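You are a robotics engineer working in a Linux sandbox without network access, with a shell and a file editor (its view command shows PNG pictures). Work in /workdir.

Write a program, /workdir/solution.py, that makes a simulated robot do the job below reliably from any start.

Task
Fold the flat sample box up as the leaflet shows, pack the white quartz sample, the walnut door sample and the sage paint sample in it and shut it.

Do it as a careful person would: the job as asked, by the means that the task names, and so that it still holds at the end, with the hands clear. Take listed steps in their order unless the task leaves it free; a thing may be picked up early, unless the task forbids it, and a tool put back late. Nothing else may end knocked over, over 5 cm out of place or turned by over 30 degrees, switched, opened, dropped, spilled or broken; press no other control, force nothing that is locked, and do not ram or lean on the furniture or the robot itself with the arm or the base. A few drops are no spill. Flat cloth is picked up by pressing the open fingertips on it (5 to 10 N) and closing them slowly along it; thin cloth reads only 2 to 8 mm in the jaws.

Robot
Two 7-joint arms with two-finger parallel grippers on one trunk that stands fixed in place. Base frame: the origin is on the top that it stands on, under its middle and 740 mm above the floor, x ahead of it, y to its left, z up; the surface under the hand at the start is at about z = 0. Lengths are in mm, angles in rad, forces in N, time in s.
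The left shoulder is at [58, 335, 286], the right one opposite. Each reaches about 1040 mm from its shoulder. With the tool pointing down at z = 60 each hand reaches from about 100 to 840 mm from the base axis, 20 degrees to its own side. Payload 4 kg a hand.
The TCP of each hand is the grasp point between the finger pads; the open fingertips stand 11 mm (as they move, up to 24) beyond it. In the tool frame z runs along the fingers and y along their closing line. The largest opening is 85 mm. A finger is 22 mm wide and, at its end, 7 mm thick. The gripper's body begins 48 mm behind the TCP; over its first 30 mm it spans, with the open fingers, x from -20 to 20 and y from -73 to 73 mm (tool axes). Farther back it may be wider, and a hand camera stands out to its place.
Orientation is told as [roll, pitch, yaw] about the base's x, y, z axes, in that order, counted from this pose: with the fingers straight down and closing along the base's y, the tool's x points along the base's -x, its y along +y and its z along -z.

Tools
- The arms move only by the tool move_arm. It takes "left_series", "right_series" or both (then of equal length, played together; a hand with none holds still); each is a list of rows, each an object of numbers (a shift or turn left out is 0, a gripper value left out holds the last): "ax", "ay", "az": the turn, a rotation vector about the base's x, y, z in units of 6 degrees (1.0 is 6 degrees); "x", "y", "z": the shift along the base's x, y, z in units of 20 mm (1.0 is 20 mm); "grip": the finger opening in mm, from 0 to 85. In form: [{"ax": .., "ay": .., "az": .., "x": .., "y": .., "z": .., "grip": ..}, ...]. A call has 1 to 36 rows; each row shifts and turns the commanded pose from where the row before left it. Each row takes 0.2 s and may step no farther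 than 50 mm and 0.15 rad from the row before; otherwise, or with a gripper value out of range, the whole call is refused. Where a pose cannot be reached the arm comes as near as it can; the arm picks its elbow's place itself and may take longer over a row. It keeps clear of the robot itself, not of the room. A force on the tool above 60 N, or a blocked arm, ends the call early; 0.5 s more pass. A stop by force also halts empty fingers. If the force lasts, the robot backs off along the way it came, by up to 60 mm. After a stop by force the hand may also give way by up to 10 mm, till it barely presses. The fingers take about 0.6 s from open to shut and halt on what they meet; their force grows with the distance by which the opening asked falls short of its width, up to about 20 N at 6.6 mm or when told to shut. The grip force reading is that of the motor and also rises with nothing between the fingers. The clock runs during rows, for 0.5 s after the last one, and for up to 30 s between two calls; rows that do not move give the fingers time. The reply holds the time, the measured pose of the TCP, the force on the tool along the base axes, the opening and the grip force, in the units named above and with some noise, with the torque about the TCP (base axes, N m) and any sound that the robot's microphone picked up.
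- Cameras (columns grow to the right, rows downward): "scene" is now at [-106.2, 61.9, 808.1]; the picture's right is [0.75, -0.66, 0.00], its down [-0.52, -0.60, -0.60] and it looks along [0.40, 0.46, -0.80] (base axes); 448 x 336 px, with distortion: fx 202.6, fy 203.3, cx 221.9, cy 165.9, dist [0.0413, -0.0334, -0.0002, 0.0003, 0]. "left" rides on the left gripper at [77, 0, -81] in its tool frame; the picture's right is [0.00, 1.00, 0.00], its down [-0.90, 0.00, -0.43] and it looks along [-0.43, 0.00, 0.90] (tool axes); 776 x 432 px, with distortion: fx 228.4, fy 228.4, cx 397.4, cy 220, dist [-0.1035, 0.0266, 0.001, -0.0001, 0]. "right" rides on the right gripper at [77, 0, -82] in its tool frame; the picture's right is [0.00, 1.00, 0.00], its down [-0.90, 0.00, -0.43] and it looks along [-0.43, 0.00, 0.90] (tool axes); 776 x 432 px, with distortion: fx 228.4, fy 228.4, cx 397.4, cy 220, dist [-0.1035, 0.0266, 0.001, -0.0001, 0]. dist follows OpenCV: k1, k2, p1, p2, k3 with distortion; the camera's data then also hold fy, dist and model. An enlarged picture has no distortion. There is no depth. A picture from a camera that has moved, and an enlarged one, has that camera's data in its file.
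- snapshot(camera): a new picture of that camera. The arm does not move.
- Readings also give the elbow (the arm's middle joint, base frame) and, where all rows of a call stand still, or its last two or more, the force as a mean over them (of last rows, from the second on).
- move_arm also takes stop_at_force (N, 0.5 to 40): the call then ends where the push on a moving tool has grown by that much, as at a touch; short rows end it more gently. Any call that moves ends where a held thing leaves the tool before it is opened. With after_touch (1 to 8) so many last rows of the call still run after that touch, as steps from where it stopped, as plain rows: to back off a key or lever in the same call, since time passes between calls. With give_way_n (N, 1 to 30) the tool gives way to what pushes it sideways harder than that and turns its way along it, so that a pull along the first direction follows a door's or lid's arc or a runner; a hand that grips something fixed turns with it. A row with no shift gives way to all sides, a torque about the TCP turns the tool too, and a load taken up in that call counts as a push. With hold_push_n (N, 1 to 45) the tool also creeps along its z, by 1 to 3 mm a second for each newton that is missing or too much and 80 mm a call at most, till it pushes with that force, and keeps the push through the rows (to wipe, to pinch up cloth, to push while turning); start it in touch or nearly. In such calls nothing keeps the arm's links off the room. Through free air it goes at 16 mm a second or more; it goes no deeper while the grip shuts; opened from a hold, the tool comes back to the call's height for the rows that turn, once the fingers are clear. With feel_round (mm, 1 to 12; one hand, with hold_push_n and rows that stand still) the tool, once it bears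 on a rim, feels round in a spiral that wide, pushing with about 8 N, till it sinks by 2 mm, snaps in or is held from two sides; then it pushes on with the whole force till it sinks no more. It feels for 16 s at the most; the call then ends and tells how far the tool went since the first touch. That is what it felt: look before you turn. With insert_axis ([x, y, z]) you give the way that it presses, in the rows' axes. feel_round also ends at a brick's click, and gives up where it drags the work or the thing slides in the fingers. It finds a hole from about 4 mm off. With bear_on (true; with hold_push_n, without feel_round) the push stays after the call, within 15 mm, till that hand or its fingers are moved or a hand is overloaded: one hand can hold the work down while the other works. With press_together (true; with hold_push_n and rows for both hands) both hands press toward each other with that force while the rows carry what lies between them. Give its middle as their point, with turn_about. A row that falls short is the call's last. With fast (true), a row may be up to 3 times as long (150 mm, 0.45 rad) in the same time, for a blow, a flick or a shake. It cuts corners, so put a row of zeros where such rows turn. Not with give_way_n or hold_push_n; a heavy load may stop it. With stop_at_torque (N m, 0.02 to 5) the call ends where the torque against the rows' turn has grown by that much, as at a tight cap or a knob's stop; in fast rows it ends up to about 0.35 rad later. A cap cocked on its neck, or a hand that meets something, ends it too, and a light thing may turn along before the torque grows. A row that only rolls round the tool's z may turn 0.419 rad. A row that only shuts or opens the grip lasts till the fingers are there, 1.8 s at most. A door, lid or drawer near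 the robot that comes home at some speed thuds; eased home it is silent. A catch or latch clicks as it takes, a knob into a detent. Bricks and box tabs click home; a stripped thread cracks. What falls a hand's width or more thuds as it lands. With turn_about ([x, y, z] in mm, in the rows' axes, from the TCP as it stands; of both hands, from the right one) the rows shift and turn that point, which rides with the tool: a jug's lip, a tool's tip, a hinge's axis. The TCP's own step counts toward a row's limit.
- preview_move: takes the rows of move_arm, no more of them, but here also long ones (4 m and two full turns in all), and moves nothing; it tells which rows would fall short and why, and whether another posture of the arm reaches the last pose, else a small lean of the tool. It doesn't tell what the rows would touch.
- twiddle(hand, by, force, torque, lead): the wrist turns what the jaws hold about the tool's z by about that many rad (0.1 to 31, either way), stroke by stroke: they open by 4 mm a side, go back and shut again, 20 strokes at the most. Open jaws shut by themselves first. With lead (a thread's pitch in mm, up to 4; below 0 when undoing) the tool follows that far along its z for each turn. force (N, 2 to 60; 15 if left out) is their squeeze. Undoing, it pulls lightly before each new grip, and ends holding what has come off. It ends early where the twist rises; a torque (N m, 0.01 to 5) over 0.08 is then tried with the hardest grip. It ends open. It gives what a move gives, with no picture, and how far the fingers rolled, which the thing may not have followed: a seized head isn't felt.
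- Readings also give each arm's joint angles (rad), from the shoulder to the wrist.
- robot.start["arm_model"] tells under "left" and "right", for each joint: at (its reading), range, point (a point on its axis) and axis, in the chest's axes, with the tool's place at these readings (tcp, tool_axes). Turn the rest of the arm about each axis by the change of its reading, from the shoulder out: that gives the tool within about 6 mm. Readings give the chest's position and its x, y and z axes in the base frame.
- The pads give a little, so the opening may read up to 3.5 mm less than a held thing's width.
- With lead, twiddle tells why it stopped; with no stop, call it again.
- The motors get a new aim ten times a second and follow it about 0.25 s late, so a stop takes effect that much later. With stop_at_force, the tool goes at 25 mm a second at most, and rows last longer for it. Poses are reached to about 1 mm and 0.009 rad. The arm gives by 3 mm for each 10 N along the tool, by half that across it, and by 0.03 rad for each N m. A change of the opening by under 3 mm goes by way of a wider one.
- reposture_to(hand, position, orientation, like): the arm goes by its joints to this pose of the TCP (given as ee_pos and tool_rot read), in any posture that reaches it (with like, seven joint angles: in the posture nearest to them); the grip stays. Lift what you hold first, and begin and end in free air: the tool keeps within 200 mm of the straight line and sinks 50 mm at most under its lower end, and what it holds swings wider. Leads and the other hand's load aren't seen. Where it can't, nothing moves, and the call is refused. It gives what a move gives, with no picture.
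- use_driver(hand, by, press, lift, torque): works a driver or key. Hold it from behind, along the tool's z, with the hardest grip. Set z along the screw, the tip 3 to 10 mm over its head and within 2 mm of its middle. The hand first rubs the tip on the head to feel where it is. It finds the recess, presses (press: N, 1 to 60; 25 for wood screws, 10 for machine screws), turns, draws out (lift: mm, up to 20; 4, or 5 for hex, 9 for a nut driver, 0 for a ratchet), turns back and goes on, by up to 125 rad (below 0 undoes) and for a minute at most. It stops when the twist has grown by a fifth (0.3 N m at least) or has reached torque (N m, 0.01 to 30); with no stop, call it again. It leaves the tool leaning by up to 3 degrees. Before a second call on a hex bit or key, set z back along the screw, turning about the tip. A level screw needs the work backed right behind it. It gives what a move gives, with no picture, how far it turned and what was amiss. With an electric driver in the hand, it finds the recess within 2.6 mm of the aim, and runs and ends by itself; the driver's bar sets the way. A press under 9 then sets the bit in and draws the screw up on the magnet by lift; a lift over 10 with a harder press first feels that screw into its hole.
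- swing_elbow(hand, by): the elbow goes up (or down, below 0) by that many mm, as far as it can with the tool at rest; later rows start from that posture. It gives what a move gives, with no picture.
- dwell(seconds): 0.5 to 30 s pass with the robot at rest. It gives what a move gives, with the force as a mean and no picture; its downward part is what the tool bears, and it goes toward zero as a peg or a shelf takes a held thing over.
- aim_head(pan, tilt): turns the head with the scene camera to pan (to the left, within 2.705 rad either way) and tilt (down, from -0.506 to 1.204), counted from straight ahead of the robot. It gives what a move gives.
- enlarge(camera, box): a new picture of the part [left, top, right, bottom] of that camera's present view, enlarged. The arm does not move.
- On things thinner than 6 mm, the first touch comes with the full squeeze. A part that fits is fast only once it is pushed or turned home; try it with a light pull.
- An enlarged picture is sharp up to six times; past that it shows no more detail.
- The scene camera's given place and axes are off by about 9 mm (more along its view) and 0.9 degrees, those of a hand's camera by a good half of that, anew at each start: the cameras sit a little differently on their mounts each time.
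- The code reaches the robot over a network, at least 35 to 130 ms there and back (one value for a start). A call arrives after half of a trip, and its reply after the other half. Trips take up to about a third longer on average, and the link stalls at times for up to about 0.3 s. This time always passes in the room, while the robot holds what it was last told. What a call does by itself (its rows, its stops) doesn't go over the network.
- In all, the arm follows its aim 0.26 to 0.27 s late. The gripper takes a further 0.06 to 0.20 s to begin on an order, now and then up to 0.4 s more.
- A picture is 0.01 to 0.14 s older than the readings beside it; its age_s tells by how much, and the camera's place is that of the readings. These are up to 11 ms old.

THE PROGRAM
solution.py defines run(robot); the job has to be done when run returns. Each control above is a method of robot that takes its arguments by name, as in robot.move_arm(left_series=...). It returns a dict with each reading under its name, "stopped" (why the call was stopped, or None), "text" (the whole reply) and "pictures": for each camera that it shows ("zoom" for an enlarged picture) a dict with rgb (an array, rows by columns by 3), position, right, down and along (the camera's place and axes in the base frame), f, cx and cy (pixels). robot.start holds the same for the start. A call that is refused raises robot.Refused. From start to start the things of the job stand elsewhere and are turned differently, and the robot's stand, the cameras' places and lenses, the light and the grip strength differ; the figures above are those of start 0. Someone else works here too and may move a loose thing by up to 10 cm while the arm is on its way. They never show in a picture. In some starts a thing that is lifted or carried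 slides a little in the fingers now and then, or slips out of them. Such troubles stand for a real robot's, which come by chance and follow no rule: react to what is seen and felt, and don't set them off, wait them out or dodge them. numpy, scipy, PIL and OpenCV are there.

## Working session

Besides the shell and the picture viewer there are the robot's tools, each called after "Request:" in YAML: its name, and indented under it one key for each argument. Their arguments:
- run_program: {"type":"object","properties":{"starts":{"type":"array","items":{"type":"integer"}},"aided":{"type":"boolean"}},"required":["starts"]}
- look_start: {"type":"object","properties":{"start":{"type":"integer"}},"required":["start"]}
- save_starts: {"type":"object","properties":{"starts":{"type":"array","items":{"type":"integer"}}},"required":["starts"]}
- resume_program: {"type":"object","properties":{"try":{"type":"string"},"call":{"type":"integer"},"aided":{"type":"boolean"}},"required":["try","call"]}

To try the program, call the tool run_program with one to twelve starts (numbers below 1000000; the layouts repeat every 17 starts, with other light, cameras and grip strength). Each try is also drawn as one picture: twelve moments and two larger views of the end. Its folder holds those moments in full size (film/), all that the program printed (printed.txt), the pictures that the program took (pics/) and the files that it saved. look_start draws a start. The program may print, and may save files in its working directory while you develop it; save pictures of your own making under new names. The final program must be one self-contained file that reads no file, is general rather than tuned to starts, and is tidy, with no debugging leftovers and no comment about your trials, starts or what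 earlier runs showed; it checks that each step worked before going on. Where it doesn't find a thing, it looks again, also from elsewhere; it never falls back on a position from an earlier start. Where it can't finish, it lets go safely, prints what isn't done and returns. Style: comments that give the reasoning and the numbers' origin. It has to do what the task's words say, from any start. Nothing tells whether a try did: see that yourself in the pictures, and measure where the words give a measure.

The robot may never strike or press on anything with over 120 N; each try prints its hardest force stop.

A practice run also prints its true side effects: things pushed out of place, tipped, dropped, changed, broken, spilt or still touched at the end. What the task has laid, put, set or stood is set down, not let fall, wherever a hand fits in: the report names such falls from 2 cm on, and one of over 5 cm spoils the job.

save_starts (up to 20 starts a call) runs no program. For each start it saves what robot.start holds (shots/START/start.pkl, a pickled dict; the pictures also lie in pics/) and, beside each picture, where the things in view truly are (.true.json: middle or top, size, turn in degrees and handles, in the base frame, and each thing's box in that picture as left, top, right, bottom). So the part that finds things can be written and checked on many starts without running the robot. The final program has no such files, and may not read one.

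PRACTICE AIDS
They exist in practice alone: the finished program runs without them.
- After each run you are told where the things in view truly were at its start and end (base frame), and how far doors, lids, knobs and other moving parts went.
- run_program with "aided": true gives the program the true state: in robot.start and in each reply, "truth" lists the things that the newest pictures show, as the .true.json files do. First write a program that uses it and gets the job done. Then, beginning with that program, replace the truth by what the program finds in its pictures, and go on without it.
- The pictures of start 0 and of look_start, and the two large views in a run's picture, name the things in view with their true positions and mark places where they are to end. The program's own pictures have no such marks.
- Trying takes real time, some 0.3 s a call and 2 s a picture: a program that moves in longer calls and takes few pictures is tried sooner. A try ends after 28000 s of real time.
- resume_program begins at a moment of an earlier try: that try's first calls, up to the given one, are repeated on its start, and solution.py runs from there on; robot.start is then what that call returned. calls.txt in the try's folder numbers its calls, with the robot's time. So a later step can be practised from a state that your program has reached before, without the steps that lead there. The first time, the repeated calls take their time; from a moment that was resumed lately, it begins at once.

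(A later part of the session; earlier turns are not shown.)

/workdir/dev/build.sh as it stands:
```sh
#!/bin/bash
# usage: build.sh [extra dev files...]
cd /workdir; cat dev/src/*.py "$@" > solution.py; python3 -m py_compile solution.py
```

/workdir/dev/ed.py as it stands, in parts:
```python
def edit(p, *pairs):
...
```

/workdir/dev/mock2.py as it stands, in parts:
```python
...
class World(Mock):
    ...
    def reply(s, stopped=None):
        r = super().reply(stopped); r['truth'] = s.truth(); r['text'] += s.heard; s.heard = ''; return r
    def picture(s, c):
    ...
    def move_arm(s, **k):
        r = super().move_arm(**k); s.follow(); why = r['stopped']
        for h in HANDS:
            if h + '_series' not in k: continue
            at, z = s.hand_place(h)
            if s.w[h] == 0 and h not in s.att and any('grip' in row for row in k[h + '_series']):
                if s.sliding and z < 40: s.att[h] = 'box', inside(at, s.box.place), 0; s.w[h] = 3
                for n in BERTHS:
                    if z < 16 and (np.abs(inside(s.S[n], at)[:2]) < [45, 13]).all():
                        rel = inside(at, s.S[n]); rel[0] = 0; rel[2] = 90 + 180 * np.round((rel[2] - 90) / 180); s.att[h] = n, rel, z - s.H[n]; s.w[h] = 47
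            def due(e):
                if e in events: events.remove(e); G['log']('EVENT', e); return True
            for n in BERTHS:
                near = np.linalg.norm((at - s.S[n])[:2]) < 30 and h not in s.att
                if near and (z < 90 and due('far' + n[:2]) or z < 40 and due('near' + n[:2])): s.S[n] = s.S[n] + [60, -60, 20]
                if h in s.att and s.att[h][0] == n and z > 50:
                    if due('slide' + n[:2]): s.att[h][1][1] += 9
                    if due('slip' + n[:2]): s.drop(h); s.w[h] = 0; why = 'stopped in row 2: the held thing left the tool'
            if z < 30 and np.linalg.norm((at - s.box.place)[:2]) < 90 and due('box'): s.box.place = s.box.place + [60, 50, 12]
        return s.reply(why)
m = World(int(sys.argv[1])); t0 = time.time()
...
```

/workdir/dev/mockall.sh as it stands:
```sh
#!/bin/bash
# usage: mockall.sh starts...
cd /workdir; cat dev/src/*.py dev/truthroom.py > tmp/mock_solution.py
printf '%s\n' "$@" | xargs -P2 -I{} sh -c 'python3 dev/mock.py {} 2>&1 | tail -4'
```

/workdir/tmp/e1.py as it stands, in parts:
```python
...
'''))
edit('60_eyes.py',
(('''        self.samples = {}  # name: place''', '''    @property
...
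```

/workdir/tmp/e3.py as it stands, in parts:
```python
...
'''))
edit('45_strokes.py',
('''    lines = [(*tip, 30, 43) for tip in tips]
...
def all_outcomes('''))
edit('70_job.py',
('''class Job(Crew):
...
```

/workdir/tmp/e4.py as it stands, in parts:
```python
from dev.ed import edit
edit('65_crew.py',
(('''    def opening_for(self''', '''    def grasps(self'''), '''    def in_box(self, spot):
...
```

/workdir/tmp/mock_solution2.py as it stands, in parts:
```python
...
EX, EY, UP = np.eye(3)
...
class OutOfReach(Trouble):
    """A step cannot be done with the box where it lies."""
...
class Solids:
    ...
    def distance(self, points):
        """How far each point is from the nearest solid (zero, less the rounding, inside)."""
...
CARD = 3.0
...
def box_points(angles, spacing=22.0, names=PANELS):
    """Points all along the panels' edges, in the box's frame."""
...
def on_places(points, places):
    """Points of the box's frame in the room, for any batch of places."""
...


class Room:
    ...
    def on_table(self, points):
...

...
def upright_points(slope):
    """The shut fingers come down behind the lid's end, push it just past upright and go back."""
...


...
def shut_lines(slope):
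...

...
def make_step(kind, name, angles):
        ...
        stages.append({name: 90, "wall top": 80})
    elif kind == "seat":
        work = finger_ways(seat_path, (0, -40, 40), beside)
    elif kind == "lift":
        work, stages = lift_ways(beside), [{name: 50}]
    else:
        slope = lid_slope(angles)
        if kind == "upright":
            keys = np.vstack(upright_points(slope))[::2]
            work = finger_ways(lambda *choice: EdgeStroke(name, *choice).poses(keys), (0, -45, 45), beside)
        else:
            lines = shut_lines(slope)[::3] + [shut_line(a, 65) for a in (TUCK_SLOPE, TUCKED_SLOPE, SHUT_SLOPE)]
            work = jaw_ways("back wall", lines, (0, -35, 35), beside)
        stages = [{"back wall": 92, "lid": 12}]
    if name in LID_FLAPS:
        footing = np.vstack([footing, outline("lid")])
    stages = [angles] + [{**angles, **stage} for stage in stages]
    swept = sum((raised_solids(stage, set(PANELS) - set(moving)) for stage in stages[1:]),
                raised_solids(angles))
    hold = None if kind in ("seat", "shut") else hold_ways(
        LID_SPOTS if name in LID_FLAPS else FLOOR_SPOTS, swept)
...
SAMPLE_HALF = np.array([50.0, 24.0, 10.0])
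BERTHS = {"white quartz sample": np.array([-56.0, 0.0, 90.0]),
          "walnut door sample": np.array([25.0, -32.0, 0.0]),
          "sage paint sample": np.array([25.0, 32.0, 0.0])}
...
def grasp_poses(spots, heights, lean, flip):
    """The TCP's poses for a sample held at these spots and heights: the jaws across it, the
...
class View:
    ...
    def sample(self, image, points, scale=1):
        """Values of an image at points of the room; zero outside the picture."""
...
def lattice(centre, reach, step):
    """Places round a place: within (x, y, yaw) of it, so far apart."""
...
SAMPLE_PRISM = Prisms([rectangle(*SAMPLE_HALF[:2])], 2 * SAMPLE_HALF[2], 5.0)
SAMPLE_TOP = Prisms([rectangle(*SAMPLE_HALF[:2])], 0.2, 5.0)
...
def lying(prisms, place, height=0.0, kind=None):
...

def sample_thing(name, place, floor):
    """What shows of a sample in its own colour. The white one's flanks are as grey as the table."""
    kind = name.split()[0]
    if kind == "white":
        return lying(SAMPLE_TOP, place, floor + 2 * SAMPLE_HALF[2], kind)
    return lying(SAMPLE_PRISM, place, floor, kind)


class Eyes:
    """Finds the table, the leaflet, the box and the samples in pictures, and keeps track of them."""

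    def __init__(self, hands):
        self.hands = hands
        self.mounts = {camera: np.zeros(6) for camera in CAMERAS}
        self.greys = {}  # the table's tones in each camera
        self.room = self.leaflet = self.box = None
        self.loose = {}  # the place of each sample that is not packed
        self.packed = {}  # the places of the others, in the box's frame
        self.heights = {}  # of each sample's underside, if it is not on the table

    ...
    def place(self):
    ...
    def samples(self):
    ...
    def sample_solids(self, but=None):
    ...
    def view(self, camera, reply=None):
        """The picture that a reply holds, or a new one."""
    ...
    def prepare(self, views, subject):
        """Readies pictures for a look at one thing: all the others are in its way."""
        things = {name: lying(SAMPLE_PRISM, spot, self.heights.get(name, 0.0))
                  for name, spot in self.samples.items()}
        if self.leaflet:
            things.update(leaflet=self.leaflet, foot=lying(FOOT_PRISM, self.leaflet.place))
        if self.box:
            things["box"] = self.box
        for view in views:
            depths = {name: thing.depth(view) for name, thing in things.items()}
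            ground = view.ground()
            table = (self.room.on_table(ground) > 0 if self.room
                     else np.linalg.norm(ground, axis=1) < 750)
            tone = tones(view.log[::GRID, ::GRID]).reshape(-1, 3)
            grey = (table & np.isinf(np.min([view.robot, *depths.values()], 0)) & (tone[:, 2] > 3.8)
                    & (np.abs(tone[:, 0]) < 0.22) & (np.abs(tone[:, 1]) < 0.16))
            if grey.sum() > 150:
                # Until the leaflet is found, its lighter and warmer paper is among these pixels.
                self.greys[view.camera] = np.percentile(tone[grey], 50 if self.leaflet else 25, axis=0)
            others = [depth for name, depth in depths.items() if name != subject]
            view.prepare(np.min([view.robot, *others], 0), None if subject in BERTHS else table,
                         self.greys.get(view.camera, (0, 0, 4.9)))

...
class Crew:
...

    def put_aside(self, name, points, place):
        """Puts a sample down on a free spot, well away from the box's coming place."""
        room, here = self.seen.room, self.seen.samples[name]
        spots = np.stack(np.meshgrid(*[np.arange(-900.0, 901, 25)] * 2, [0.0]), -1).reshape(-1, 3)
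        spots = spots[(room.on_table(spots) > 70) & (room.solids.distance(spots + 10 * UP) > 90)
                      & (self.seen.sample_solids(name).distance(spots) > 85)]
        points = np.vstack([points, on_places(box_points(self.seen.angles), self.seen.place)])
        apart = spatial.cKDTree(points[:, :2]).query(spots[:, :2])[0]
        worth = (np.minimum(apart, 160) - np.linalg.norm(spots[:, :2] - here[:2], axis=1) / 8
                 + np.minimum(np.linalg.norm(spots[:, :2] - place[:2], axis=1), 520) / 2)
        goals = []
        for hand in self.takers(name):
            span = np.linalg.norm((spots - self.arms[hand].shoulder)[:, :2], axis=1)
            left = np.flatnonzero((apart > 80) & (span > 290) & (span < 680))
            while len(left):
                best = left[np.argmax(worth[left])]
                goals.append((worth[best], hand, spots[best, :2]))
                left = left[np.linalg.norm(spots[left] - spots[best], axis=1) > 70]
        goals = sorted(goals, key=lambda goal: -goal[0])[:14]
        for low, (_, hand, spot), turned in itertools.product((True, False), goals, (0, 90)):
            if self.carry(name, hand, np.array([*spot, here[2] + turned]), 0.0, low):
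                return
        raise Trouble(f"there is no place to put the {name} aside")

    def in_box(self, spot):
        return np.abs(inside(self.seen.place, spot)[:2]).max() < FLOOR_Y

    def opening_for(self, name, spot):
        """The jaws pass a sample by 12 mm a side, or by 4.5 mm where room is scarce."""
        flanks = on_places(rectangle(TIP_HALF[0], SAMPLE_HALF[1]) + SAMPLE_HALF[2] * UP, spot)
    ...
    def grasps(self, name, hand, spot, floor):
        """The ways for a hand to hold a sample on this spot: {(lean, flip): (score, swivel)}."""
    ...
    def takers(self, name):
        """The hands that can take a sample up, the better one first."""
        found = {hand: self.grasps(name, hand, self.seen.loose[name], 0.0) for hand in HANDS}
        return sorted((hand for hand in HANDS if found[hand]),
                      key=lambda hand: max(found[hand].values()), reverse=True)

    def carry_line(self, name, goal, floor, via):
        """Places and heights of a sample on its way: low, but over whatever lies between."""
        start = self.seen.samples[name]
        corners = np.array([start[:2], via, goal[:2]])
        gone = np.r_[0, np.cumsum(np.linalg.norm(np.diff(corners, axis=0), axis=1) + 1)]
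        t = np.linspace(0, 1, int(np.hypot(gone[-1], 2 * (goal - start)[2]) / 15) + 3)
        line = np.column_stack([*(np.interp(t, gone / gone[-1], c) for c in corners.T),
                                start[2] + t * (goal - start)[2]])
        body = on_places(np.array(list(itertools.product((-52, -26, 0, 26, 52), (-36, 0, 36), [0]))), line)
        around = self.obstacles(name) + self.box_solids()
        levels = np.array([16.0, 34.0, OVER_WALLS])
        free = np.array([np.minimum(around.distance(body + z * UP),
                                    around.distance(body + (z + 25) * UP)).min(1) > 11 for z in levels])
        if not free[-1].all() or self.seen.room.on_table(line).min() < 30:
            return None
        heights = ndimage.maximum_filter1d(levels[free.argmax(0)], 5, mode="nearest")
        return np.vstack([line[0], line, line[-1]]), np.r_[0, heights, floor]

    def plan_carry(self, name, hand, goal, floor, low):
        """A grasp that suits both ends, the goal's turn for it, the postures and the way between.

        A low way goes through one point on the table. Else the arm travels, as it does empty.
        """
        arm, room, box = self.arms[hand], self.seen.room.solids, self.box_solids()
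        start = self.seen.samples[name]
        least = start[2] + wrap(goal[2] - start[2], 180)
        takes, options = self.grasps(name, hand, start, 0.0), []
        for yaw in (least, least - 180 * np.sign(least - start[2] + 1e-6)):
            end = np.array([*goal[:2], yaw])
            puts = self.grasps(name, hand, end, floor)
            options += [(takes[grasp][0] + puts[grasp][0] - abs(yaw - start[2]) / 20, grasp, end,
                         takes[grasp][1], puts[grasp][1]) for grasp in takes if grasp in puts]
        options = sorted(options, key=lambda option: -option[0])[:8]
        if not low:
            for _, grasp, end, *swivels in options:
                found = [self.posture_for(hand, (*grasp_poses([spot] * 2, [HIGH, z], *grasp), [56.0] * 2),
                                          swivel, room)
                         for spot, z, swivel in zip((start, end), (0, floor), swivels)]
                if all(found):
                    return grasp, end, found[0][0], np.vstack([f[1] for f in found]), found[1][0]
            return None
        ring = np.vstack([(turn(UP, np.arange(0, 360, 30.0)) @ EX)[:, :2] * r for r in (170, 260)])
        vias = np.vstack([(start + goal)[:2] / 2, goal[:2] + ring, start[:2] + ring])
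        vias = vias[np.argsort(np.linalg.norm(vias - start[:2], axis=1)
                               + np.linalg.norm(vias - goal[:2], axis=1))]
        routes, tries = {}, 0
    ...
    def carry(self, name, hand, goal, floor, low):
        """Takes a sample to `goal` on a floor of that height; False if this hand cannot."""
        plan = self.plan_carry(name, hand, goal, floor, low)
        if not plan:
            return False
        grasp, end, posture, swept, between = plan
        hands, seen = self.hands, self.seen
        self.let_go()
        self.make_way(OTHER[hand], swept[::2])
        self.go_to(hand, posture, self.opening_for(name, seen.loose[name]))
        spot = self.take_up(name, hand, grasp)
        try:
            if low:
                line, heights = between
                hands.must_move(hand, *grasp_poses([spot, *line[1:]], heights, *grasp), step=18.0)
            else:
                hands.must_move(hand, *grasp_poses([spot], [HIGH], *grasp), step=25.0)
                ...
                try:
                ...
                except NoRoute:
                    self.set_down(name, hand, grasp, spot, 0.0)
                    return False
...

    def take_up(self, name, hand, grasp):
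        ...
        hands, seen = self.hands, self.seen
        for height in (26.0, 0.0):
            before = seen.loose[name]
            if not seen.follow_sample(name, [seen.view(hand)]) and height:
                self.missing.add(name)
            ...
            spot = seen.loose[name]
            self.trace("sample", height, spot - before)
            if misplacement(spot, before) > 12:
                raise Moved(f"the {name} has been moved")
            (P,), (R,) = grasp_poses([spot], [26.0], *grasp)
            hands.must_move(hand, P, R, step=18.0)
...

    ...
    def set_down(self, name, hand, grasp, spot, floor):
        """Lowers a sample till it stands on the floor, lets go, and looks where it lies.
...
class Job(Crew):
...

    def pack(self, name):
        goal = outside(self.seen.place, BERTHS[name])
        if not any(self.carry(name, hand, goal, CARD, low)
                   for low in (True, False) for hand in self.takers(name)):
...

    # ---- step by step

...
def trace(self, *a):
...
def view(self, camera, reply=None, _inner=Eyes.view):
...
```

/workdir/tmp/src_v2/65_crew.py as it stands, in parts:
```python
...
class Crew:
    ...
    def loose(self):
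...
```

```bash
cd /workdir; cat > tmp/e5.py <<'E'
from dev.ed import edit
edit('45_strokes.py',
('lines = shut_lines(slope)[::3] + [', 'lines = shut_lines(slope)\n            lines = lines[:2] + lines[2::3] + ['),
('''            keys = np.vstack(upright_points(slope))[::2]
''', '''            keys = np.vstack(upright_points(slope))
            keys = np.vstack([keys[0], keys[1::2]])
'''))
edit('60_eyes.py',
(('def sample_thing(', 'class Eyes'), '''def sample_thing(name, place, floor):
    """What shows of a sample. On the table, the white one's flanks are as grey as the table."""
    kind = name.split()[0]
    if kind == "white" and not floor:
        return lying(SAMPLE_TOP, place, 2 * SAMPLE_HALF[2], kind)
    return lying(SAMPLE_PRISM, place, floor, kind)


'''),
('self.heights = {}  # of each sample\'s underside, if it is not on the table', 'self.heights = dict.fromkeys(BERTHS, 0.0)  # of each sample\'s underside'),
('self.heights.get(name, 0.0)', 'self.heights[name]'))
edit('65_crew.py',
(('''    def put_aside(self''', '''    def in_box(self'''), '''    def put_aside(self, name, points, place):
        """Puts a sample down on a free spot, well away from the box's coming place if there is
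        room for that."""
        room, here = self.seen.room, self.seen.loose[name]
        spots = lattice(np.zeros(3), (900, 900, 0), (25, 25, 1))
        points = np.vstack([points, on_places(box_points(self.seen.angles), self.seen.place)])
        apart = spatial.cKDTree(points[:, :2]).query(spots[:, :2])[0]
        # A sample reaches 55 mm from its middle, and the open jaws do about as far.
        spare = np.min([room.on_table(spots) - 45, room.solids.distance(spots + 10 * UP) - 70,
                        self.seen.sample_solids(name).distance(spots) - 60, apart - 62], 0)
        worth = (np.minimum(apart, 160) - np.linalg.norm(spots[:, :2] - here[:2], axis=1) / 8
                 + np.minimum(np.linalg.norm(spots[:, :2] - place[:2], axis=1), 520) / 2
                 + 6 * np.minimum(spare, 22))
        goals = []
        for hand in self.takers(name):
            span = np.linalg.norm((spots - self.arms[hand].shoulder)[:, :2], axis=1)
            left = np.flatnonzero((spare > 0) & (span > 280) & (span < 690))
            while len(left):
                best = left[np.argmax(worth[left])]
                goals.append((worth[best], hand, spots[best, :2]))
                left = left[np.linalg.norm(spots[left] - spots[best], axis=1) > 70]
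        goals = sorted(goals, key=lambda goal: -goal[0])
        for some in (goals[:6], goals[6:24]):
            for low, (_, hand, spot), turned in itertools.product((True, False), some, (0, 90)):
                if self.carry(name, hand, np.array([*spot, here[2] + turned]), 0.0, low):
                    return
        raise OutOfReach(f"there is no place to put the {name} aside")

'''),
('self.grasps(name, hand, self.seen.loose[name], 0.0)', 'self.grasps(name, hand, self.seen.loose[name], self.seen.heights[name])'),
('''        start = self.seen.samples[name]
        least =''', '''        start, lying_on = self.seen.loose[name], self.seen.heights[name]
        least ='''),
('self.grasps(name, hand, start, 0.0), []', 'self.grasps(name, hand, start, lying_on), []'),
('zip((start, end), (0, floor), swivels)', 'zip((start, end), (lying_on, floor), swivels)'),
('np.r_[0, heights, floor]', 'np.r_[self.seen.heights[name], heights, floor]'),
('self.set_down(name, hand, grasp, spot, 0.0)', 'self.set_down(name, hand, grasp, spot, seen.heights[name])'),
('grasp_poses([spot], [26.0], *grasp)', 'grasp_poses([spot], [seen.heights[name] + 26], *grasp)'),
('''        for height in (26.0, 0.0):
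''', '''        for first in (True, False):
'''),
('[seen.view(hand)]) and height:', '[seen.view(hand)]) and first:'),
('self.trace("sample", height, spot - before)', 'self.trace("sample", first, spot - before)'),
)
edit('70_job.py',
(('''        if not any(self.carry(name, hand, goal, CARD, low)''', '''    # ---- step by step'''), '''        carried = any(self.carry(name, hand, goal, CARD, low)
                      for low in (True, False) for hand in self.takers(name))
        if not carried and not self.in_box(self.seen.loose[name]):
            raise OutOfReach("no hand can take it to the box")
        self.tried.append(None)

'''))
edit('/workdir/dev/mock2.py', ("r['text'] += s.heard; s.heard = ''; return r", "return r"), ("        return s.reply(why)", "        r = s.reply(why); r['text'] += s.heard; s.heard = ''; return r"))
E
PYTHONPATH=. python3 tmp/e5.py; cat dev/src/*.py dev/truthroom.py dev/watch.py > tmp/mock_solution2.py; (timeout 570 python3 dev/mock2.py 5 slipsa failshut failroll > tmp/a.txt 2>&1 &  cat dev/src/*.py dev/truthroom.py > tmp/mock_solution.py; timeout 570 python3 dev/mock.py 11 0 4 > tmp/b.txt 2>&1; wait); tail -n 8 tmp/a.txt tmp/b.txt;  grep -n "" tmp/mock5.txt | sed -n '/== pack sage/,$p' | grep -v " lid [0-9]\| lift \|bear\|deepest\|creased\|trouble" | cut -c1-170 | head -50
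```

```text
==> tmp/a.txt <==
The box is folded, packed and shut.
calls 923 cpu 234 left [] [array([-56.3,   0.2, -90. ]), array([ 24.1, -31.4, 180.1]), array([  24.7,   32. , -180.1])]

==> tmp/b.txt <==
11 cr2l cr43 (whl) (wal) (sal) [501,-96,-18]r ea191 !!the arms cannot get at it [486,-82,-130]l ea261l st280l ea286r ea336l st372l cr405r ro454r se495r cr518 [274,17,-160]l cr584l cr618r li661l up692l pa734 (whl^) pa765 [529,-11,-160] (wal) pa807 (sal) sh846l The box is folded, packed and shut. calls 351 cpu 57
0 cr2r cr36 (sal) [517,-37,-21]l ea124l ea142l st163l ea174l ea193r st227r cr250l ro284 !!the arms cannot get at it [474,-80,17]l se349l cr380r cr414r cr454r li497r up527r pa568 !!no hand can take it to the box [531,-23,17] (whl) pa605 (wal) pa627 (sal) sh651l The box is folded, packed and shut. calls 294 cpu 43
4 cr2l cr40r ea84 (whl) (wal) [479,-87,-120]l ea206l st225l ea231r ea280 !!the arms cannot get at it [507,-87,23]r st338r cr367l ro405l se446l cr466r cr508r cr540r li594r up630 [493,12,23]r pa697 (whl) pa724 (wal^) pa763 (sal) sh796l The box is folded, packed and shut. calls 337 cpu 61
238: 1030 == pack sage paint sample call 515 cpu 216
239: 1030 score 80.1
240: 1033 sample True [-0.2  0.7  0.4] 
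241: 1034 sample False [-0.2 -0.2 -0.1] 
242: 1037 grasped l tip=237,-81,5 e=0,0,0 F=0,0,0 w=47 oF=0,0,0 
243:EVENT slipsa
244:      HEARD 1042 stopped in row 2: the held thing left the tool
245: 1042 TROUBLE the left hand was stopped: stopped in row 2: the held thing left the tool SA=480,427,-157z13
248: 1054 missing sage paint sample True 
249: 1054 score 80.1
250: 1063 sample True [ 0.3  0.4 -0. ] 
251: 1064 sample False [-0.4 -0.2  0. ] 
252: 1067 grasped l tip=25,32,8 e=0,0,0 F=0,0,0 w=47 oF=0,0,0 
253: 1070 in hand [-0.   0.2 -0.1]
254: 1074 down l tip=25,32,4 e=0,0,0 F=0,0,0 w=47 oF=0,0,0 SA=481,427,-157z9
255: 1076 laid [0.4 0.  0. ] False SA=481,427,-157z13
256: 1076 == shut lid call 550 cpu 223
257: 1076 score 73.0
258: 1081 look 1 err [-0.2  0.2  0.1]  
259: 1081 way left (-35, -12, -1)
267: 1096 squeezed 65 l tip=51,-35,87 e=0,0,0 F=0,0,0 w=65 oF=0,0,0 
268: 1099 lowered l tip=56,-35,68 e=0,0,0 F=0,0,0 w=65 oF=0,0,0 
269: 1107 pressed l tip=67,-35,56 e=0,0,0 F=0,0,0 w=65 oF=0,0,0 
270: 1108 look 2 err [-0.3  0.6  0.1]  
271: 1108 done l tip=67,-35,146 e=0,0,0 F=0,0,0 w=65 oF=0,0,0 
272: 1108 falls short
273: 1108 score 73.0
274: 1120 look 1 err [0.  0.4 0.1]  
275: 1120 way left (-35, -12, 1)
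283: 1135 squeezed 65 l tip=51,-35,87 e=0,0,0 F=0,0,0 w=65 oF=0,0,0 
284: 1138 lowered l tip=56,-35,68 e=0,0,0 F=0,0,0 w=65 oF=0,0,0 
285: 1146 pressed l tip=67,-35,56 e=0,0,0 F=0,0,0 w=65 oF=0,0,0 
286: 1147 look 1 err [-1.5  0.1  0.1] wt-4 bw=90 lid=90
287: 1147 done l tip=68,-35,146 e=0,0,0 F=0,0,0 w=65 oF=0,0,0 
288:END 1147.39545024146 
```

```bash
cd /workdir; dev/build.sh dev/watch.py; df -h /workdir | tail -1; (nohup dev/mockall.sh 7 10 14 16 9 > tmp/mockall.txt 2>&1 &) ; sleep 2
```

```text
/dev/vda        252G  2.4G   79G   3% /
```

Request:
run_program:
  starts: [34,35,36,37,38,39,40,42,45,46,30,49]
  aided: true

```text
start 34: the program did not end by itself; ended at 6 s after 6 calls; force stops 0; side effects: none; picture: runs/063_start34/film.png
truly, at the start (base frame, mm): flat sample box middle [279.0, 312.0, 2.0], turned 122.0 degrees; white quartz sample middle [404.0, 691.0, 10.0], turned 27.0 degrees; flat sample box inside top [277.0, 311.0, 3.0], turned 122.0 degrees; walnut door sample middle [567.0, 629.0, 10.0], turned -105.0 degrees; sage paint sample middle [572.0, 338.0, 10.0], turned -166.0 degrees; sample box leaflet middle [433.0, 34.0, 133.0], turned -127.0 degrees; flat sample box inner wall middle [431.0, 407.0, 2.0], turned to 0.0 degrees (shut 90.0, open 0.0); flat sample box wall top middle [407.0, 392.0, 2.0], turned to -0.0 degrees (shut 90.0, open 0.0); flat sample box right front ear middle [321.0, 476.0, 2.0], turned to -0.0 degrees (shut 90.0, open 0.0); flat sample box front wall middle [383.0, 377.0, 2.0], turned to -0.0 degrees (shut 90.0, open 0.0); flat sample box left side middle [341.0, 213.0, 2.0], turned to 0.0 degrees (shut 90.0, open 0.0); flat sample box left back ear middle [238.0, 148.0,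 2.0], turned to 0.0 degrees (shut 90.0, open 0.0); flat sample box left front ear middle [445.0, 277.0, 2.0], turned to -0.0 degrees (shut 90.0, open 0.0); flat sample box right side middle [217.0, 411.0, 2.0], turned to 0.0 degrees (shut 90.0, open 0.0); flat sample box left lid wing middle [130.0, 93.0, 2.0], turned to 0.0 degrees (shut 90.0, open 0.0); flat sample box back wall middle [175.0, 247.0, 2.0], turned to -0.0 degrees (shut 90.0, open 0.0)
truly, at the end (base frame, mm): flat sample box middle [279.0, 312.0, 2.0], turned 122.0 degrees; white quartz sample middle [404.0, 691.0, 10.0], turned 27.0 degrees; flat sample box inside top [277.0, 311.0, 3.0], turned 122.0 degrees; walnut door sample middle [567.0, 629.0, 10.0], turned -105.0 degrees; sage paint sample middle [572.0, 338.0, 10.0], turned -166.0 degrees; sample box leaflet middle [433.0, 34.0, 133.0], turned -127.0 degrees; flat sample box inner wall middle [431.0, 407.0, 2.0], turned to 0.0 degrees (shut 90.0, open 0.0); flat sample box wall top middle [407.0, 392.0, 2.0], turned to -0.0 degrees (shut 90.0, open 0.0); flat sample box right front ear middle [321.0, 476.0, 2.0], turned to -0.0 degrees (shut 90.0, open 0.0); flat sample box front wall middle [383.0, 377.0, 2.0], turned to -0.0 degrees (shut 90.0, open 0.0); flat sample box left side middle [341.0, 213.0, 2.0], turned to 0.0 degrees (shut 90.0, open 0.0); flat sample box left back ear middle [238.0, 148.0, 2.0], turned to 0.0 degrees (shut 90.0, open 0.0); flat sample box left front ear middle [445.0, 277.0, 2.0], turned to -0.0 degrees (shut 90.0, open 0.0); flat sample box right side middle [217.0, 411.0, 2.0], turned to 0.0 degrees (shut 90.0, open 0.0); flat sample box left lid wing middle [130.0, 93.0, 2.0], turned to 0.0 degrees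 (shut 90.0, open 0.0); flat sample box back wall middle [175.0, 247.0, 2.0], turned to -0.0 degrees (shut 90.0, open 0.0)
truly, parts that move: flat sample box inner wall turns from 90 (shut) to 0 (open) degrees: 0 at the start, 0 to 0 on the way, 0 at the end; flat sample box wall top turns from 90 (shut) to 0 (open) degrees: -0 at the start, -0 to -0 on the way, -0 at the end; flat sample box right front ear turns from 90 (shut) to 0 (open) degrees: -0 at the start, -0 to -0 on the way, -0 at the end; flat sample box front wall turns from 90 (shut) to 0 (open) degrees: -0 at the start, -0 to -0 on the way, -0 at the end; flat sample box left side turns from 90 (shut) to 0 (open) degrees: 0 at the start, 0 to 0 on the way, 0 at the end; flat sample box left back ear turns from 90 (shut) to 0 (open) degrees: 0 at the start, 0 to 0 on the way, 0 at the end; flat sample box left front ear turns from 90 (shut) to 0 (open) degrees: -0 at the start, -0 to -0 on the way, -0 at the end; flat sample box right side turns from 90 (shut) to 0 (open) degrees: 0 at the start, 0 to 0 on the way, 0 at the end

start 35: the program ran to its end; ended at 122 s after 42 calls; force stops 0; side effects: none; picture: runs/063_start35/film.png
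truly, at the start (base frame, mm): flat sample box middle [121.0, -169.0, 2.0], turned 176.0 degrees; white quartz sample middle [94.0, 168.0, 10.0], turned -63.0 degrees; flat sample box inside top [121.0, -170.0, 3.0], turned 176.0 degrees; walnut door sample middle [3.0, 200.0, 10.0], turned 96.0 degrees; sage paint sample middle [273.0, 34.0, 10.0], turned 117.0 degrees; sample box leaflet middle [359.0, -283.0, 133.0], turned -92.0 degrees; flat sample box left side middle [238.0, -177.0, 2.0], turned to 0.0 degrees (shut 90.0, open 0.0); flat sample box left front ear middle [246.0, -54.0, 2.0], turned to -0.0 degrees (shut 90.0, open 0.0); flat sample box left back ear middle [230.0, -298.0, 2.0], turned to 0.0 degrees (shut 90.0, open 0.0); flat sample box front wall middle [130.0, -47.0, 2.0], turned to -0.0 degrees (shut 90.0, open 0.0); flat sample box wall top middle [132.0, -18.0, 2.0], turned to -0.0 degrees (shut 90.0, open 0.0); flat sample box inner wall middle [133.0, 10.0, 2.0], turned to 0.0 degrees (shut 90.0, open 0.0); flat sample box left lid wing middle [211.0, -418.0, 2.0], turned to 0.0 degrees (shut 90.0, open 0.0); flat sample box back wall middle [113.0, -291.0, 2.0], turned to -0.0 degrees (shut 90.0, open 0.0)
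truly, at the end (base frame, mm): flat sample box middle [121.0, -169.0, 2.0], turned 176.0 degrees; white quartz sample middle [94.0, 168.0, 10.0], turned -63.0 degrees; flat sample box inside top [121.0, -170.0, 3.0], turned 176.0 degrees; walnut door sample middle [3.0, 200.0, 10.0], turned 96.0 degrees; sage paint sample middle [273.0, 34.0, 10.0], turned 117.0 degrees; flat sample box inner wall middle [133.0, 10.0, 2.0], turned to 0.0 degrees (shut 90.0, open 0.0); flat sample box wall top middle [132.0, -18.0, 2.0], turned to -0.0 degrees (shut 90.0, open 0.0); flat sample box right front ear middle [13.0, -38.0, 2.0], turned to -0.0 degrees (shut 90.0, open 0.0); flat sample box front wall middle [130.0, -47.0, 2.0], turned to -0.0 degrees (shut 90.0, open 0.0); flat sample box left front ear middle [246.0, -54.0, 2.0], turned to -0.0 degrees (shut 90.0, open 0.0); flat sample box right side middle [4.0, -161.0, 2.0], turned to 0.0 degrees (shut 90.0, open 0.0); flat sample box left side middle [238.0, -177.0, 2.0], turned to 0.0 degrees (shut 90.0, open 0.0); flat sample box right back ear middle [-4.0, -282.0, 2.0], turned to 0.0 degrees (shut 90.0, open 0.0); flat sample box back wall middle [113.0, -291.0, 2.0], turned to -0.0 degrees (shut 90.0, open 0.0)
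truly, parts that move: flat sample box left side turns from 90 (shut) to 0 (open) degrees: 0 at the start, 0 to 0 on the way, 0 at the end; flat sample box left front ear turns from 90 (shut) to 0 (open) degrees: -0 at the start, -0 to -0 on the way, -0 at the end; flat sample box left back ear turns from 90 (shut) to 0 (open) degrees: 0 at the start, 0 to 0 on the way, 0 at the end; flat sample box front wall turns from 90 (shut) to 0 (open) degrees: -0 at the start, -0 to -0 on the way, -0 at the end; flat sample box wall top turns from 90 (shut) to 0 (open) degrees: -0 at the start, -0 to -0 on the way, -0 at the end; flat sample box inner wall turns from 90 (shut) to 0 (open) degrees: 0 at the start, 0 to 0 on the way, 0 at the end; flat sample box left lid wing turns from 90 (shut) to 0 (open) degrees: 0 at the start, 0 to 0 on the way, 0 at the end; flat sample box back wall turns from 90 (shut) to 0 (open) degrees: -0 at the start, -0 to -0 on the way, -0 at the end
Gave up: the arms cannot get at it. Not done: crease right side, crease left side, ear right back ear, ear right front ear, stand right side, ear left front ear, ear left back ear, stand left side, crease front wall, roll front wall, seat front wall, crease lid flap, crease left lid wing, crease right lid wing, lift back wall, upright back wall, pack white quartz sample, pack walnut door sample, pack sage paint sample, shut lid.

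start 36: the program ran to its end; ended at 1357 s after 582 calls; force stops 0; side effects: none; picture: runs/063_start36/film.png
truly, at the start (base frame, mm): flat sample box middle [281.0, 279.0, 2.0], turned 120.0 degrees; white quartz sample middle [613.0, 469.0, 10.0], turned 138.0 degrees; flat sample box inside top [279.0, 278.0, 3.0], turned 120.0 degrees; walnut door sample middle [466.0, 532.0, 10.0], turned -146.0 degrees; sage paint sample middle [548.0, 257.0, 10.0], turned 127.0 degrees; sample box leaflet middle [348.0, -45.0, 133.0], turned -130.0 degrees; flat sample box right front ear middle [327.0, 442.0, 2.0], turned to -0.0 degrees (shut 90.0, open 0.0); flat sample box inner wall middle [435.0, 370.0, 2.0], turned to 0.0 degrees (shut 90.0, open 0.0); flat sample box wall top middle [411.0, 355.0, 2.0], turned to -0.0 degrees (shut 90.0, open 0.0); flat sample box left side middle [340.0, 178.0, 2.0], turned to 0.0 degrees (shut 90.0, open 0.0); flat sample box front wall middle [386.0, 341.0, 2.0], turned to -0.0 degrees (shut 90.0, open 0.0); flat sample box left back ear middle [235.0, 116.0, 2.0], turned to 0.0 degrees (shut 90.0, open 0.0); flat sample box left front ear middle [445.0, 240.0, 2.0], turned to -0.0 degrees (shut 90.0, open 0.0); flat sample box right side middle [221.0, 380.0, 2.0], turned to 0.0 degrees (shut 90.0, open 0.0); flat sample box left lid wing middle [126.0, 63.0, 2.0], turned to 0.0 degrees (shut 90.0, open 0.0); flat sample box back wall middle [175.0, 217.0, 2.0], turned to -0.0 degrees (shut 90.0, open 0.0)
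truly, at the end (base frame, mm): flat sample box wall top middle [413.0, 452.0, 53.0], turned to 90.2 degrees (shut 90.0, open 0.0); flat sample box lid flap middle [409.0, 445.0, 37.0], turned to 88.7 degrees (shut 90.0, open 0.0); flat sample box lid middle [360.0, 367.0, 55.0], turned to 90.8 degrees (shut 90.0, open 0.0); flat sample box inner wall middle [411.0, 449.0, 27.0], turned to 89.0 degrees (shut 90.0, open 0.0); flat sample box front wall middle [415.0, 455.0, 27.0], turned to 89.4 degrees (shut 90.0, open 0.0); flat sample box left lid wing middle [433.0, 326.0, 35.0], turned to 99.5 degrees (shut 90.0, open 0.0); flat sample box left side middle [441.0, 324.0, 27.0], turned to 89.8 degrees (shut 90.0, open 0.0); flat sample box right side middle [286.0, 421.0, 27.0], turned to 89.9 degrees (shut 90.0, open 0.0); flat sample box back wall middle [312.0, 290.0, 27.0], turned to 87.6 degrees (shut 90.0, open 0.0); flat sample box left back ear middle [368.0, 261.0, 27.0], turned to 91.6 degrees (shut 90.0, open 0.0)
truly, parts that move: flat sample box right front ear turns from 90 (shut) to 0 (open) degrees: -0 at the start, -78.3 to 151.9 on the way, 89.6 at the end; flat sample box inner wall turns from 90 (shut) to 0 (open) degrees: 0 at the start, 0 to 109.8 on the way, 89 at the end; flat sample box wall top turns from 90 (shut) to 0 (open) degrees: -0 at the start, -0 to 97.8 on the way, 90.2 at the end; flat sample box left side turns from 90 (shut) to 0 (open) degrees: 0 at the start, 0 to 150.2 on the way, 89.8 at the end; flat sample box front wall turns from 90 (shut) to 0 (open) degrees: -0 at the start, -0 to 90.4 on the way, 89.4 at the end; flat sample box left back ear turns from 90 (shut) to 0 (open) degrees: 0 at the start, -36.8 to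 160.2 on the way, 91.6 at the end; flat sample box left front ear turns from 90 (shut) to 0 (open) degrees: -0 at the start, -42.4 to 150 on the way, 89.6 at the end; flat sample box right side turns from 90 (shut) to 0 (open) degrees: 0 at the start, 0 to 160.8 on the way, 89.9 at the end
The box is folded, packed and shut.

start 37: the program ran to its end; ended at 2750 s after 1060 calls; force stops 1, the hardest at 65 N; side effects: pk quartz on the floor; pk walnut on the floor; pk sage on the floor; pk sage was dropped, not set down; pk walnut was dropped, not set down; pk quartz was dropped, not set down; picture: runs/063_start37/film.png
truly, at the start (base frame, mm): flat sample box middle [162.0, -113.0, 2.0], turned -174.0 degrees; white quartz sample middle [264.0, 207.0, 10.0], turned -141.0 degrees; flat sample box inside top [162.0, -115.0, 3.0], turned -174.0 degrees; walnut door sample middle [393.0, -60.0, 10.0], turned 54.0 degrees; sage paint sample middle [452.0, 87.0, 10.0], turned -3.0 degrees; sample box leaflet middle [462.0, -364.0, 133.0], turned -105.0 degrees; flat sample box left back ear middle [291.0, -222.0, 2.0], turned to 0.0 degrees (shut 90.0, open 0.0); flat sample box left side middle [279.0, -101.0, 2.0], turned to 0.0 degrees (shut 90.0, open 0.0); flat sample box left lid wing middle [294.0, -343.0, 2.0], turned to 0.0 degrees (shut 90.0, open 0.0); flat sample box left front ear middle [266.0, 21.0, 2.0], turned to -0.0 degrees (shut 90.0, open 0.0); flat sample box back wall middle [175.0, -235.0, 2.0], turned to -0.0 degrees (shut 90.0, open 0.0); flat sample box lid middle [187.0, -351.0, 2.0], turned to 0.0 degrees (shut 90.0, open 0.0); flat sample box inner wall middle [143.0, 66.0, 2.0], turned to 0.0 degrees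 (shut 90.0, open 0.0); flat sample box wall top middle [146.0, 37.0, 2.0], turned to -0.0 degrees (shut 90.0, open 0.0); flat sample box front wall middle [149.0, 9.0, 2.0], turned to -0.0 degrees (shut 90.0, open 0.0)
truly, at the end (base frame, mm): flat sample box middle [294.0, 351.0, 2.0], turned 162.0 degrees; white quartz sample middle [23.0, 627.0, -730.0], turned -139.0 degrees; flat sample box inside top [293.0, 349.0, 3.0], turned 162.0 degrees; walnut door sample middle [473.0, 647.0, -730.0], turned 56.0 degrees; sage paint sample middle [378.0, 698.0, -730.0], turned -1.0 degrees; flat sample box right front ear middle [264.0, 458.0, 26.0], turned to 89.6 degrees (shut 90.0, open 0.0); flat sample box right side middle [207.0, 378.0, 27.0], turned to 91.3 degrees (shut 90.0, open 0.0); flat sample box wall top middle [323.0, 440.0, 52.0], turned to 93.6 degrees (shut 90.0, open 0.0); flat sample box front wall middle [324.0, 443.0, 27.0], turned to 89.5 degrees (shut 90.0, open 0.0); flat sample box inner wall middle [321.0, 436.0, 27.0], turned to 85.6 degrees (shut 90.0, open 0.0); flat sample box right back ear middle [206.0, 281.0, 26.0], turned to 90.7 degrees (shut 90.0, open 0.0)
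truly, parts that move: flat sample box left back ear turns from 90 (shut) to 0 (open) degrees: 0 at the start, -76.5 to 158.8 on the way, 92 at the end; flat sample box left side turns from 90 (shut) to 0 (open) degrees: 0 at the start, 0 to 160.4 on the way, 89.9 at the end; flat sample box left lid wing turns from 90 (shut) to 0 (open) degrees: 0 at the start, 0 to 172 on the way, 99.7 at the end; flat sample box left front ear turns from 90 (shut) to 0 (open) degrees: -0 at the start, -76.6 to 150.5 on the way, 89.6 at the end; flat sample box back wall turns from 90 (shut) to 0 (open) degrees: -0 at the start, -2.3 to 89.3 on the way, 36.3 at the end; flat sample box lid turns from 90 (shut) to 0 (open) degrees: 0 at the start, -3.5 to 10 on the way, -0.5 at the end; flat sample box inner wall turns from 90 (shut) to 0 (open) degrees: 0 at the start, 0 to 109.1 on the way, 85.6 at the end; flat sample box wall top turns from 90 (shut) to 0 (open) degrees: -0 at the start, -0 to 97.3 on the way, 93.6 at the end
Gave up: the white quartz sample is not where it was. Not done: pack white quartz sample, pack walnut door sample, pack sage paint sample, shut lid.

start 38: the program ran to its end; ended at 1243 s after 542 calls; force stops 0; side effects: none; picture: runs/063_start38/film.png
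truly, at the start (base frame, mm): flat sample box middle [317.0, 380.0, 2.0], turned 113.0 degrees; white quartz sample middle [366.0, 665.0, 10.0], turned 52.0 degrees; flat sample box inside top [316.0, 379.0, 3.0], turned 113.0 degrees; walnut door sample middle [523.0, 580.0, 10.0], turned 104.0 degrees; sage paint sample middle [668.0, 421.0, 10.0], turned 148.0 degrees; sample box leaflet middle [493.0, 70.0, 133.0], turned -131.0 degrees; flat sample box right front ear middle [383.0, 536.0, 2.0], turned to -0.0 degrees (shut 90.0, open 0.0); flat sample box inner wall middle [482.0, 451.0, 2.0], turned to 0.0 degrees (shut 90.0, open 0.0); flat sample box wall top middle [456.0, 440.0, 2.0], turned to -0.0 degrees (shut 90.0, open 0.0); flat sample box front wall middle [430.0, 428.0, 2.0], turned to -0.0 degrees (shut 90.0, open 0.0); flat sample box right side middle [271.0, 487.0, 2.0], turned to 0.0 degrees (shut 90.0, open 0.0); flat sample box left back ear middle [252.0, 224.0, 2.0], turned to 0.0 degrees (shut 90.0, open 0.0); flat sample box left side middle [364.0, 272.0, 2.0], turned to 0.0 degrees (shut 90.0, open 0.0); flat sample box left front ear middle [476.0, 321.0, 2.0], turned to -0.0 degrees (shut 90.0, open 0.0); flat sample box left lid wing middle [137.0, 185.0, 2.0], turned to 0.0 degrees (shut 90.0, open 0.0); flat sample box right back ear middle [159.0, 439.0, 2.0], turned to 0.0 degrees (shut 90.0, open 0.0)
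truly, at the end (base frame, mm): flat sample box inside top [270.0, 183.0, 3.0], turned -22.0 degrees; flat sample box wall top middle [234.0, 95.0, 53.0], turned to 89.5 degrees (shut 90.0, open 0.0); flat sample box lid flap middle [237.0, 102.0, 35.0], turned to 88.3 degrees (shut 90.0, open 0.0); flat sample box lid middle [272.0, 188.0, 54.0], turned to 91.2 degrees (shut 90.0, open 0.0); flat sample box inner wall middle [236.0, 98.0, 27.0], turned to 89.7 degrees (shut 90.0, open 0.0); flat sample box front wall middle [233.0, 92.0, 27.0], turned to 89.4 degrees (shut 90.0, open 0.0); flat sample box left lid wing middle [194.0, 216.0, 35.0], turned to 99.7 degrees (shut 90.0, open 0.0); flat sample box right lid wing middle [349.0, 152.0, 35.0], turned to 98.1 degrees (shut 90.0, open 0.0); flat sample box left side middle [185.0, 216.0, 27.0], turned to 90.1 degrees (shut 90.0, open 0.0); flat sample box right side middle [354.0, 146.0, 27.0], turned to 89.9 degrees (shut 90.0, open 0.0); flat sample box back wall middle [307.0, 272.0, 27.0], turned to 87.6 degrees (shut 90.0, open 0.0); flat sample box right back ear middle [363.0, 243.0, 27.0], turned to 91.2 degrees (shut 90.0, open 0.0); sample box leaflet middle [493.0, 70.0, 133.0], turned -131.0 degrees
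truly, parts that move: flat sample box right front ear turns from 90 (shut) to 0 (open) degrees: -0 at the start, -77.3 to 155.2 on the way, 89.6 at the end; flat sample box inner wall turns from 90 (shut) to 0 (open) degrees: 0 at the start, 0 to 110.4 on the way, 89.7 at the end; flat sample box wall top turns from 90 (shut) to 0 (open) degrees: -0 at the start, -0 to 98.1 on the way, 89.5 at the end; flat sample box front wall turns from 90 (shut) to 0 (open) degrees: -0 at the start, -0 to 90.5 on the way, 89.4 at the end; flat sample box right side turns from 90 (shut) to 0 (open) degrees: 0 at the start, 0 to 160.6 on the way, 89.9 at the end; flat sample box left back ear turns from 90 (shut) to 0 (open) degrees: 0 at the start, -77.3 to 153.1 on the way, 90.1 at the end; flat sample box left side turns from 90 (shut) to 0 (open) degrees: 0 at the start, 0 to 160.6 on the way, 90.1 at the end; flat sample box left front ear turns from 90 (shut) to 0 (open) degrees: -0 at the start, -77.4 to 150.7 on the way, 89.6 at the end
The box is folded, packed and shut.

start 39: the program did not end by itself; ended at 6 s after 6 calls; force stops 0; side effects: none; picture: runs/063_start39/film.png
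truly, at the start (base frame, mm): flat sample box middle [331.0, 408.0, 2.0], turned 113.0 degrees; white quartz sample middle [369.0, 646.0, 10.0], turned -139.0 degrees; flat sample box inside top [329.0, 407.0, 3.0], turned 113.0 degrees; walnut door sample middle [577.0, 280.0, 10.0], turned -64.0 degrees; sage paint sample middle [720.0, 407.0, 10.0], turned -128.0 degrees; sample box leaflet middle [399.0, 44.0, 133.0], turned -131.0 degrees; flat sample box right front ear middle [398.0, 563.0, 2.0], turned to -0.0 degrees (shut 90.0, open 0.0); flat sample box inner wall middle [496.0, 478.0, 2.0], turned to 0.0 degrees (shut 90.0, open 0.0); flat sample box wall top middle [470.0, 467.0, 2.0], turned to -0.0 degrees (shut 90.0, open 0.0); flat sample box front wall middle [443.0, 456.0, 2.0], turned to -0.0 degrees (shut 90.0, open 0.0); flat sample box right side middle [285.0, 515.0, 2.0], turned to 0.0 degrees (shut 90.0, open 0.0); flat sample box left back ear middle [265.0, 252.0, 2.0], turned to 0.0 degrees (shut 90.0, open 0.0); flat sample box left side middle [377.0, 300.0, 2.0], turned to 0.0 degrees (shut 90.0, open 0.0); flat sample box left lid wing middle [150.0, 214.0, 2.0], turned to 0.0 degrees (shut 90.0, open 0.0); flat sample box left front ear middle [490.0, 348.0, 2.0], turned to -0.0 degrees (shut 90.0, open 0.0); flat sample box right back ear middle [173.0, 467.0, 2.0], turned to 0.0 degrees (shut 90.0, open 0.0)
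truly, at the end (base frame, mm): flat sample box middle [331.0, 408.0, 2.0], turned 113.0 degrees; white quartz sample middle [369.0, 646.0, 10.0], turned -139.0 degrees; flat sample box inside top [329.0, 407.0, 3.0], turned 113.0 degrees; walnut door sample middle [577.0, 280.0, 10.0], turned -64.0 degrees; sage paint sample middle [720.0, 407.0, 10.0], turned -128.0 degrees; sample box leaflet middle [399.0, 44.0, 133.0], turned -131.0 degrees; flat sample box right front ear middle [398.0, 563.0, 2.0], turned to -0.0 degrees (shut 90.0, open 0.0); flat sample box inner wall middle [496.0, 478.0, 2.0], turned to 0.0 degrees (shut 90.0, open 0.0); flat sample box wall top middle [470.0, 467.0, 2.0], turned to -0.0 degrees (shut 90.0, open 0.0); flat sample box front wall middle [443.0, 456.0, 2.0], turned to -0.0 degrees (shut 90.0, open 0.0); flat sample box right side middle [285.0, 515.0, 2.0], turned to 0.0 degrees (shut 90.0, open 0.0); flat sample box left back ear middle [265.0, 252.0, 2.0], turned to 0.0 degrees (shut 90.0, open 0.0); flat sample box left side middle [377.0, 300.0, 2.0], turned to 0.0 degrees (shut 90.0, open 0.0); flat sample box left lid wing middle [150.0, 214.0, 2.0], turned to 0.0 degrees (shut 90.0, open 0.0); flat sample box left front ear middle [490.0, 348.0, 2.0], turned to -0.0 degrees (shut 90.0, open 0.0); flat sample box right back ear middle [173.0, 467.0, 2.0], turned to 0.0 degrees (shut 90.0, open 0.0)
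truly, parts that move: flat sample box right front ear turns from 90 (shut) to 0 (open) degrees: -0 at the start, -0 to -0 on the way, -0 at the end; flat sample box inner wall turns from 90 (shut) to 0 (open) degrees: 0 at the start, 0 to 0 on the way, 0 at the end; flat sample box wall top turns from 90 (shut) to 0 (open) degrees: -0 at the start, -0 to -0 on the way, -0 at the end; flat sample box front wall turns from 90 (shut) to 0 (open) degrees: -0 at the start, -0 to -0 on the way, -0 at the end; flat sample box right side turns from 90 (shut) to 0 (open) degrees: 0 at the start, 0 to 0 on the way, 0 at the end; flat sample box left back ear turns from 90 (shut) to 0 (open) degrees: 0 at the start, 0 to 0 on the way, 0 at the end; flat sample box left side turns from 90 (shut) to 0 (open) degrees: 0 at the start, 0 to 0 on the way, 0 at the end; flat sample box left lid wing turns from 90 (shut) to 0 (open) degrees: 0 at the start, 0 to 0 on the way, 0 at the end

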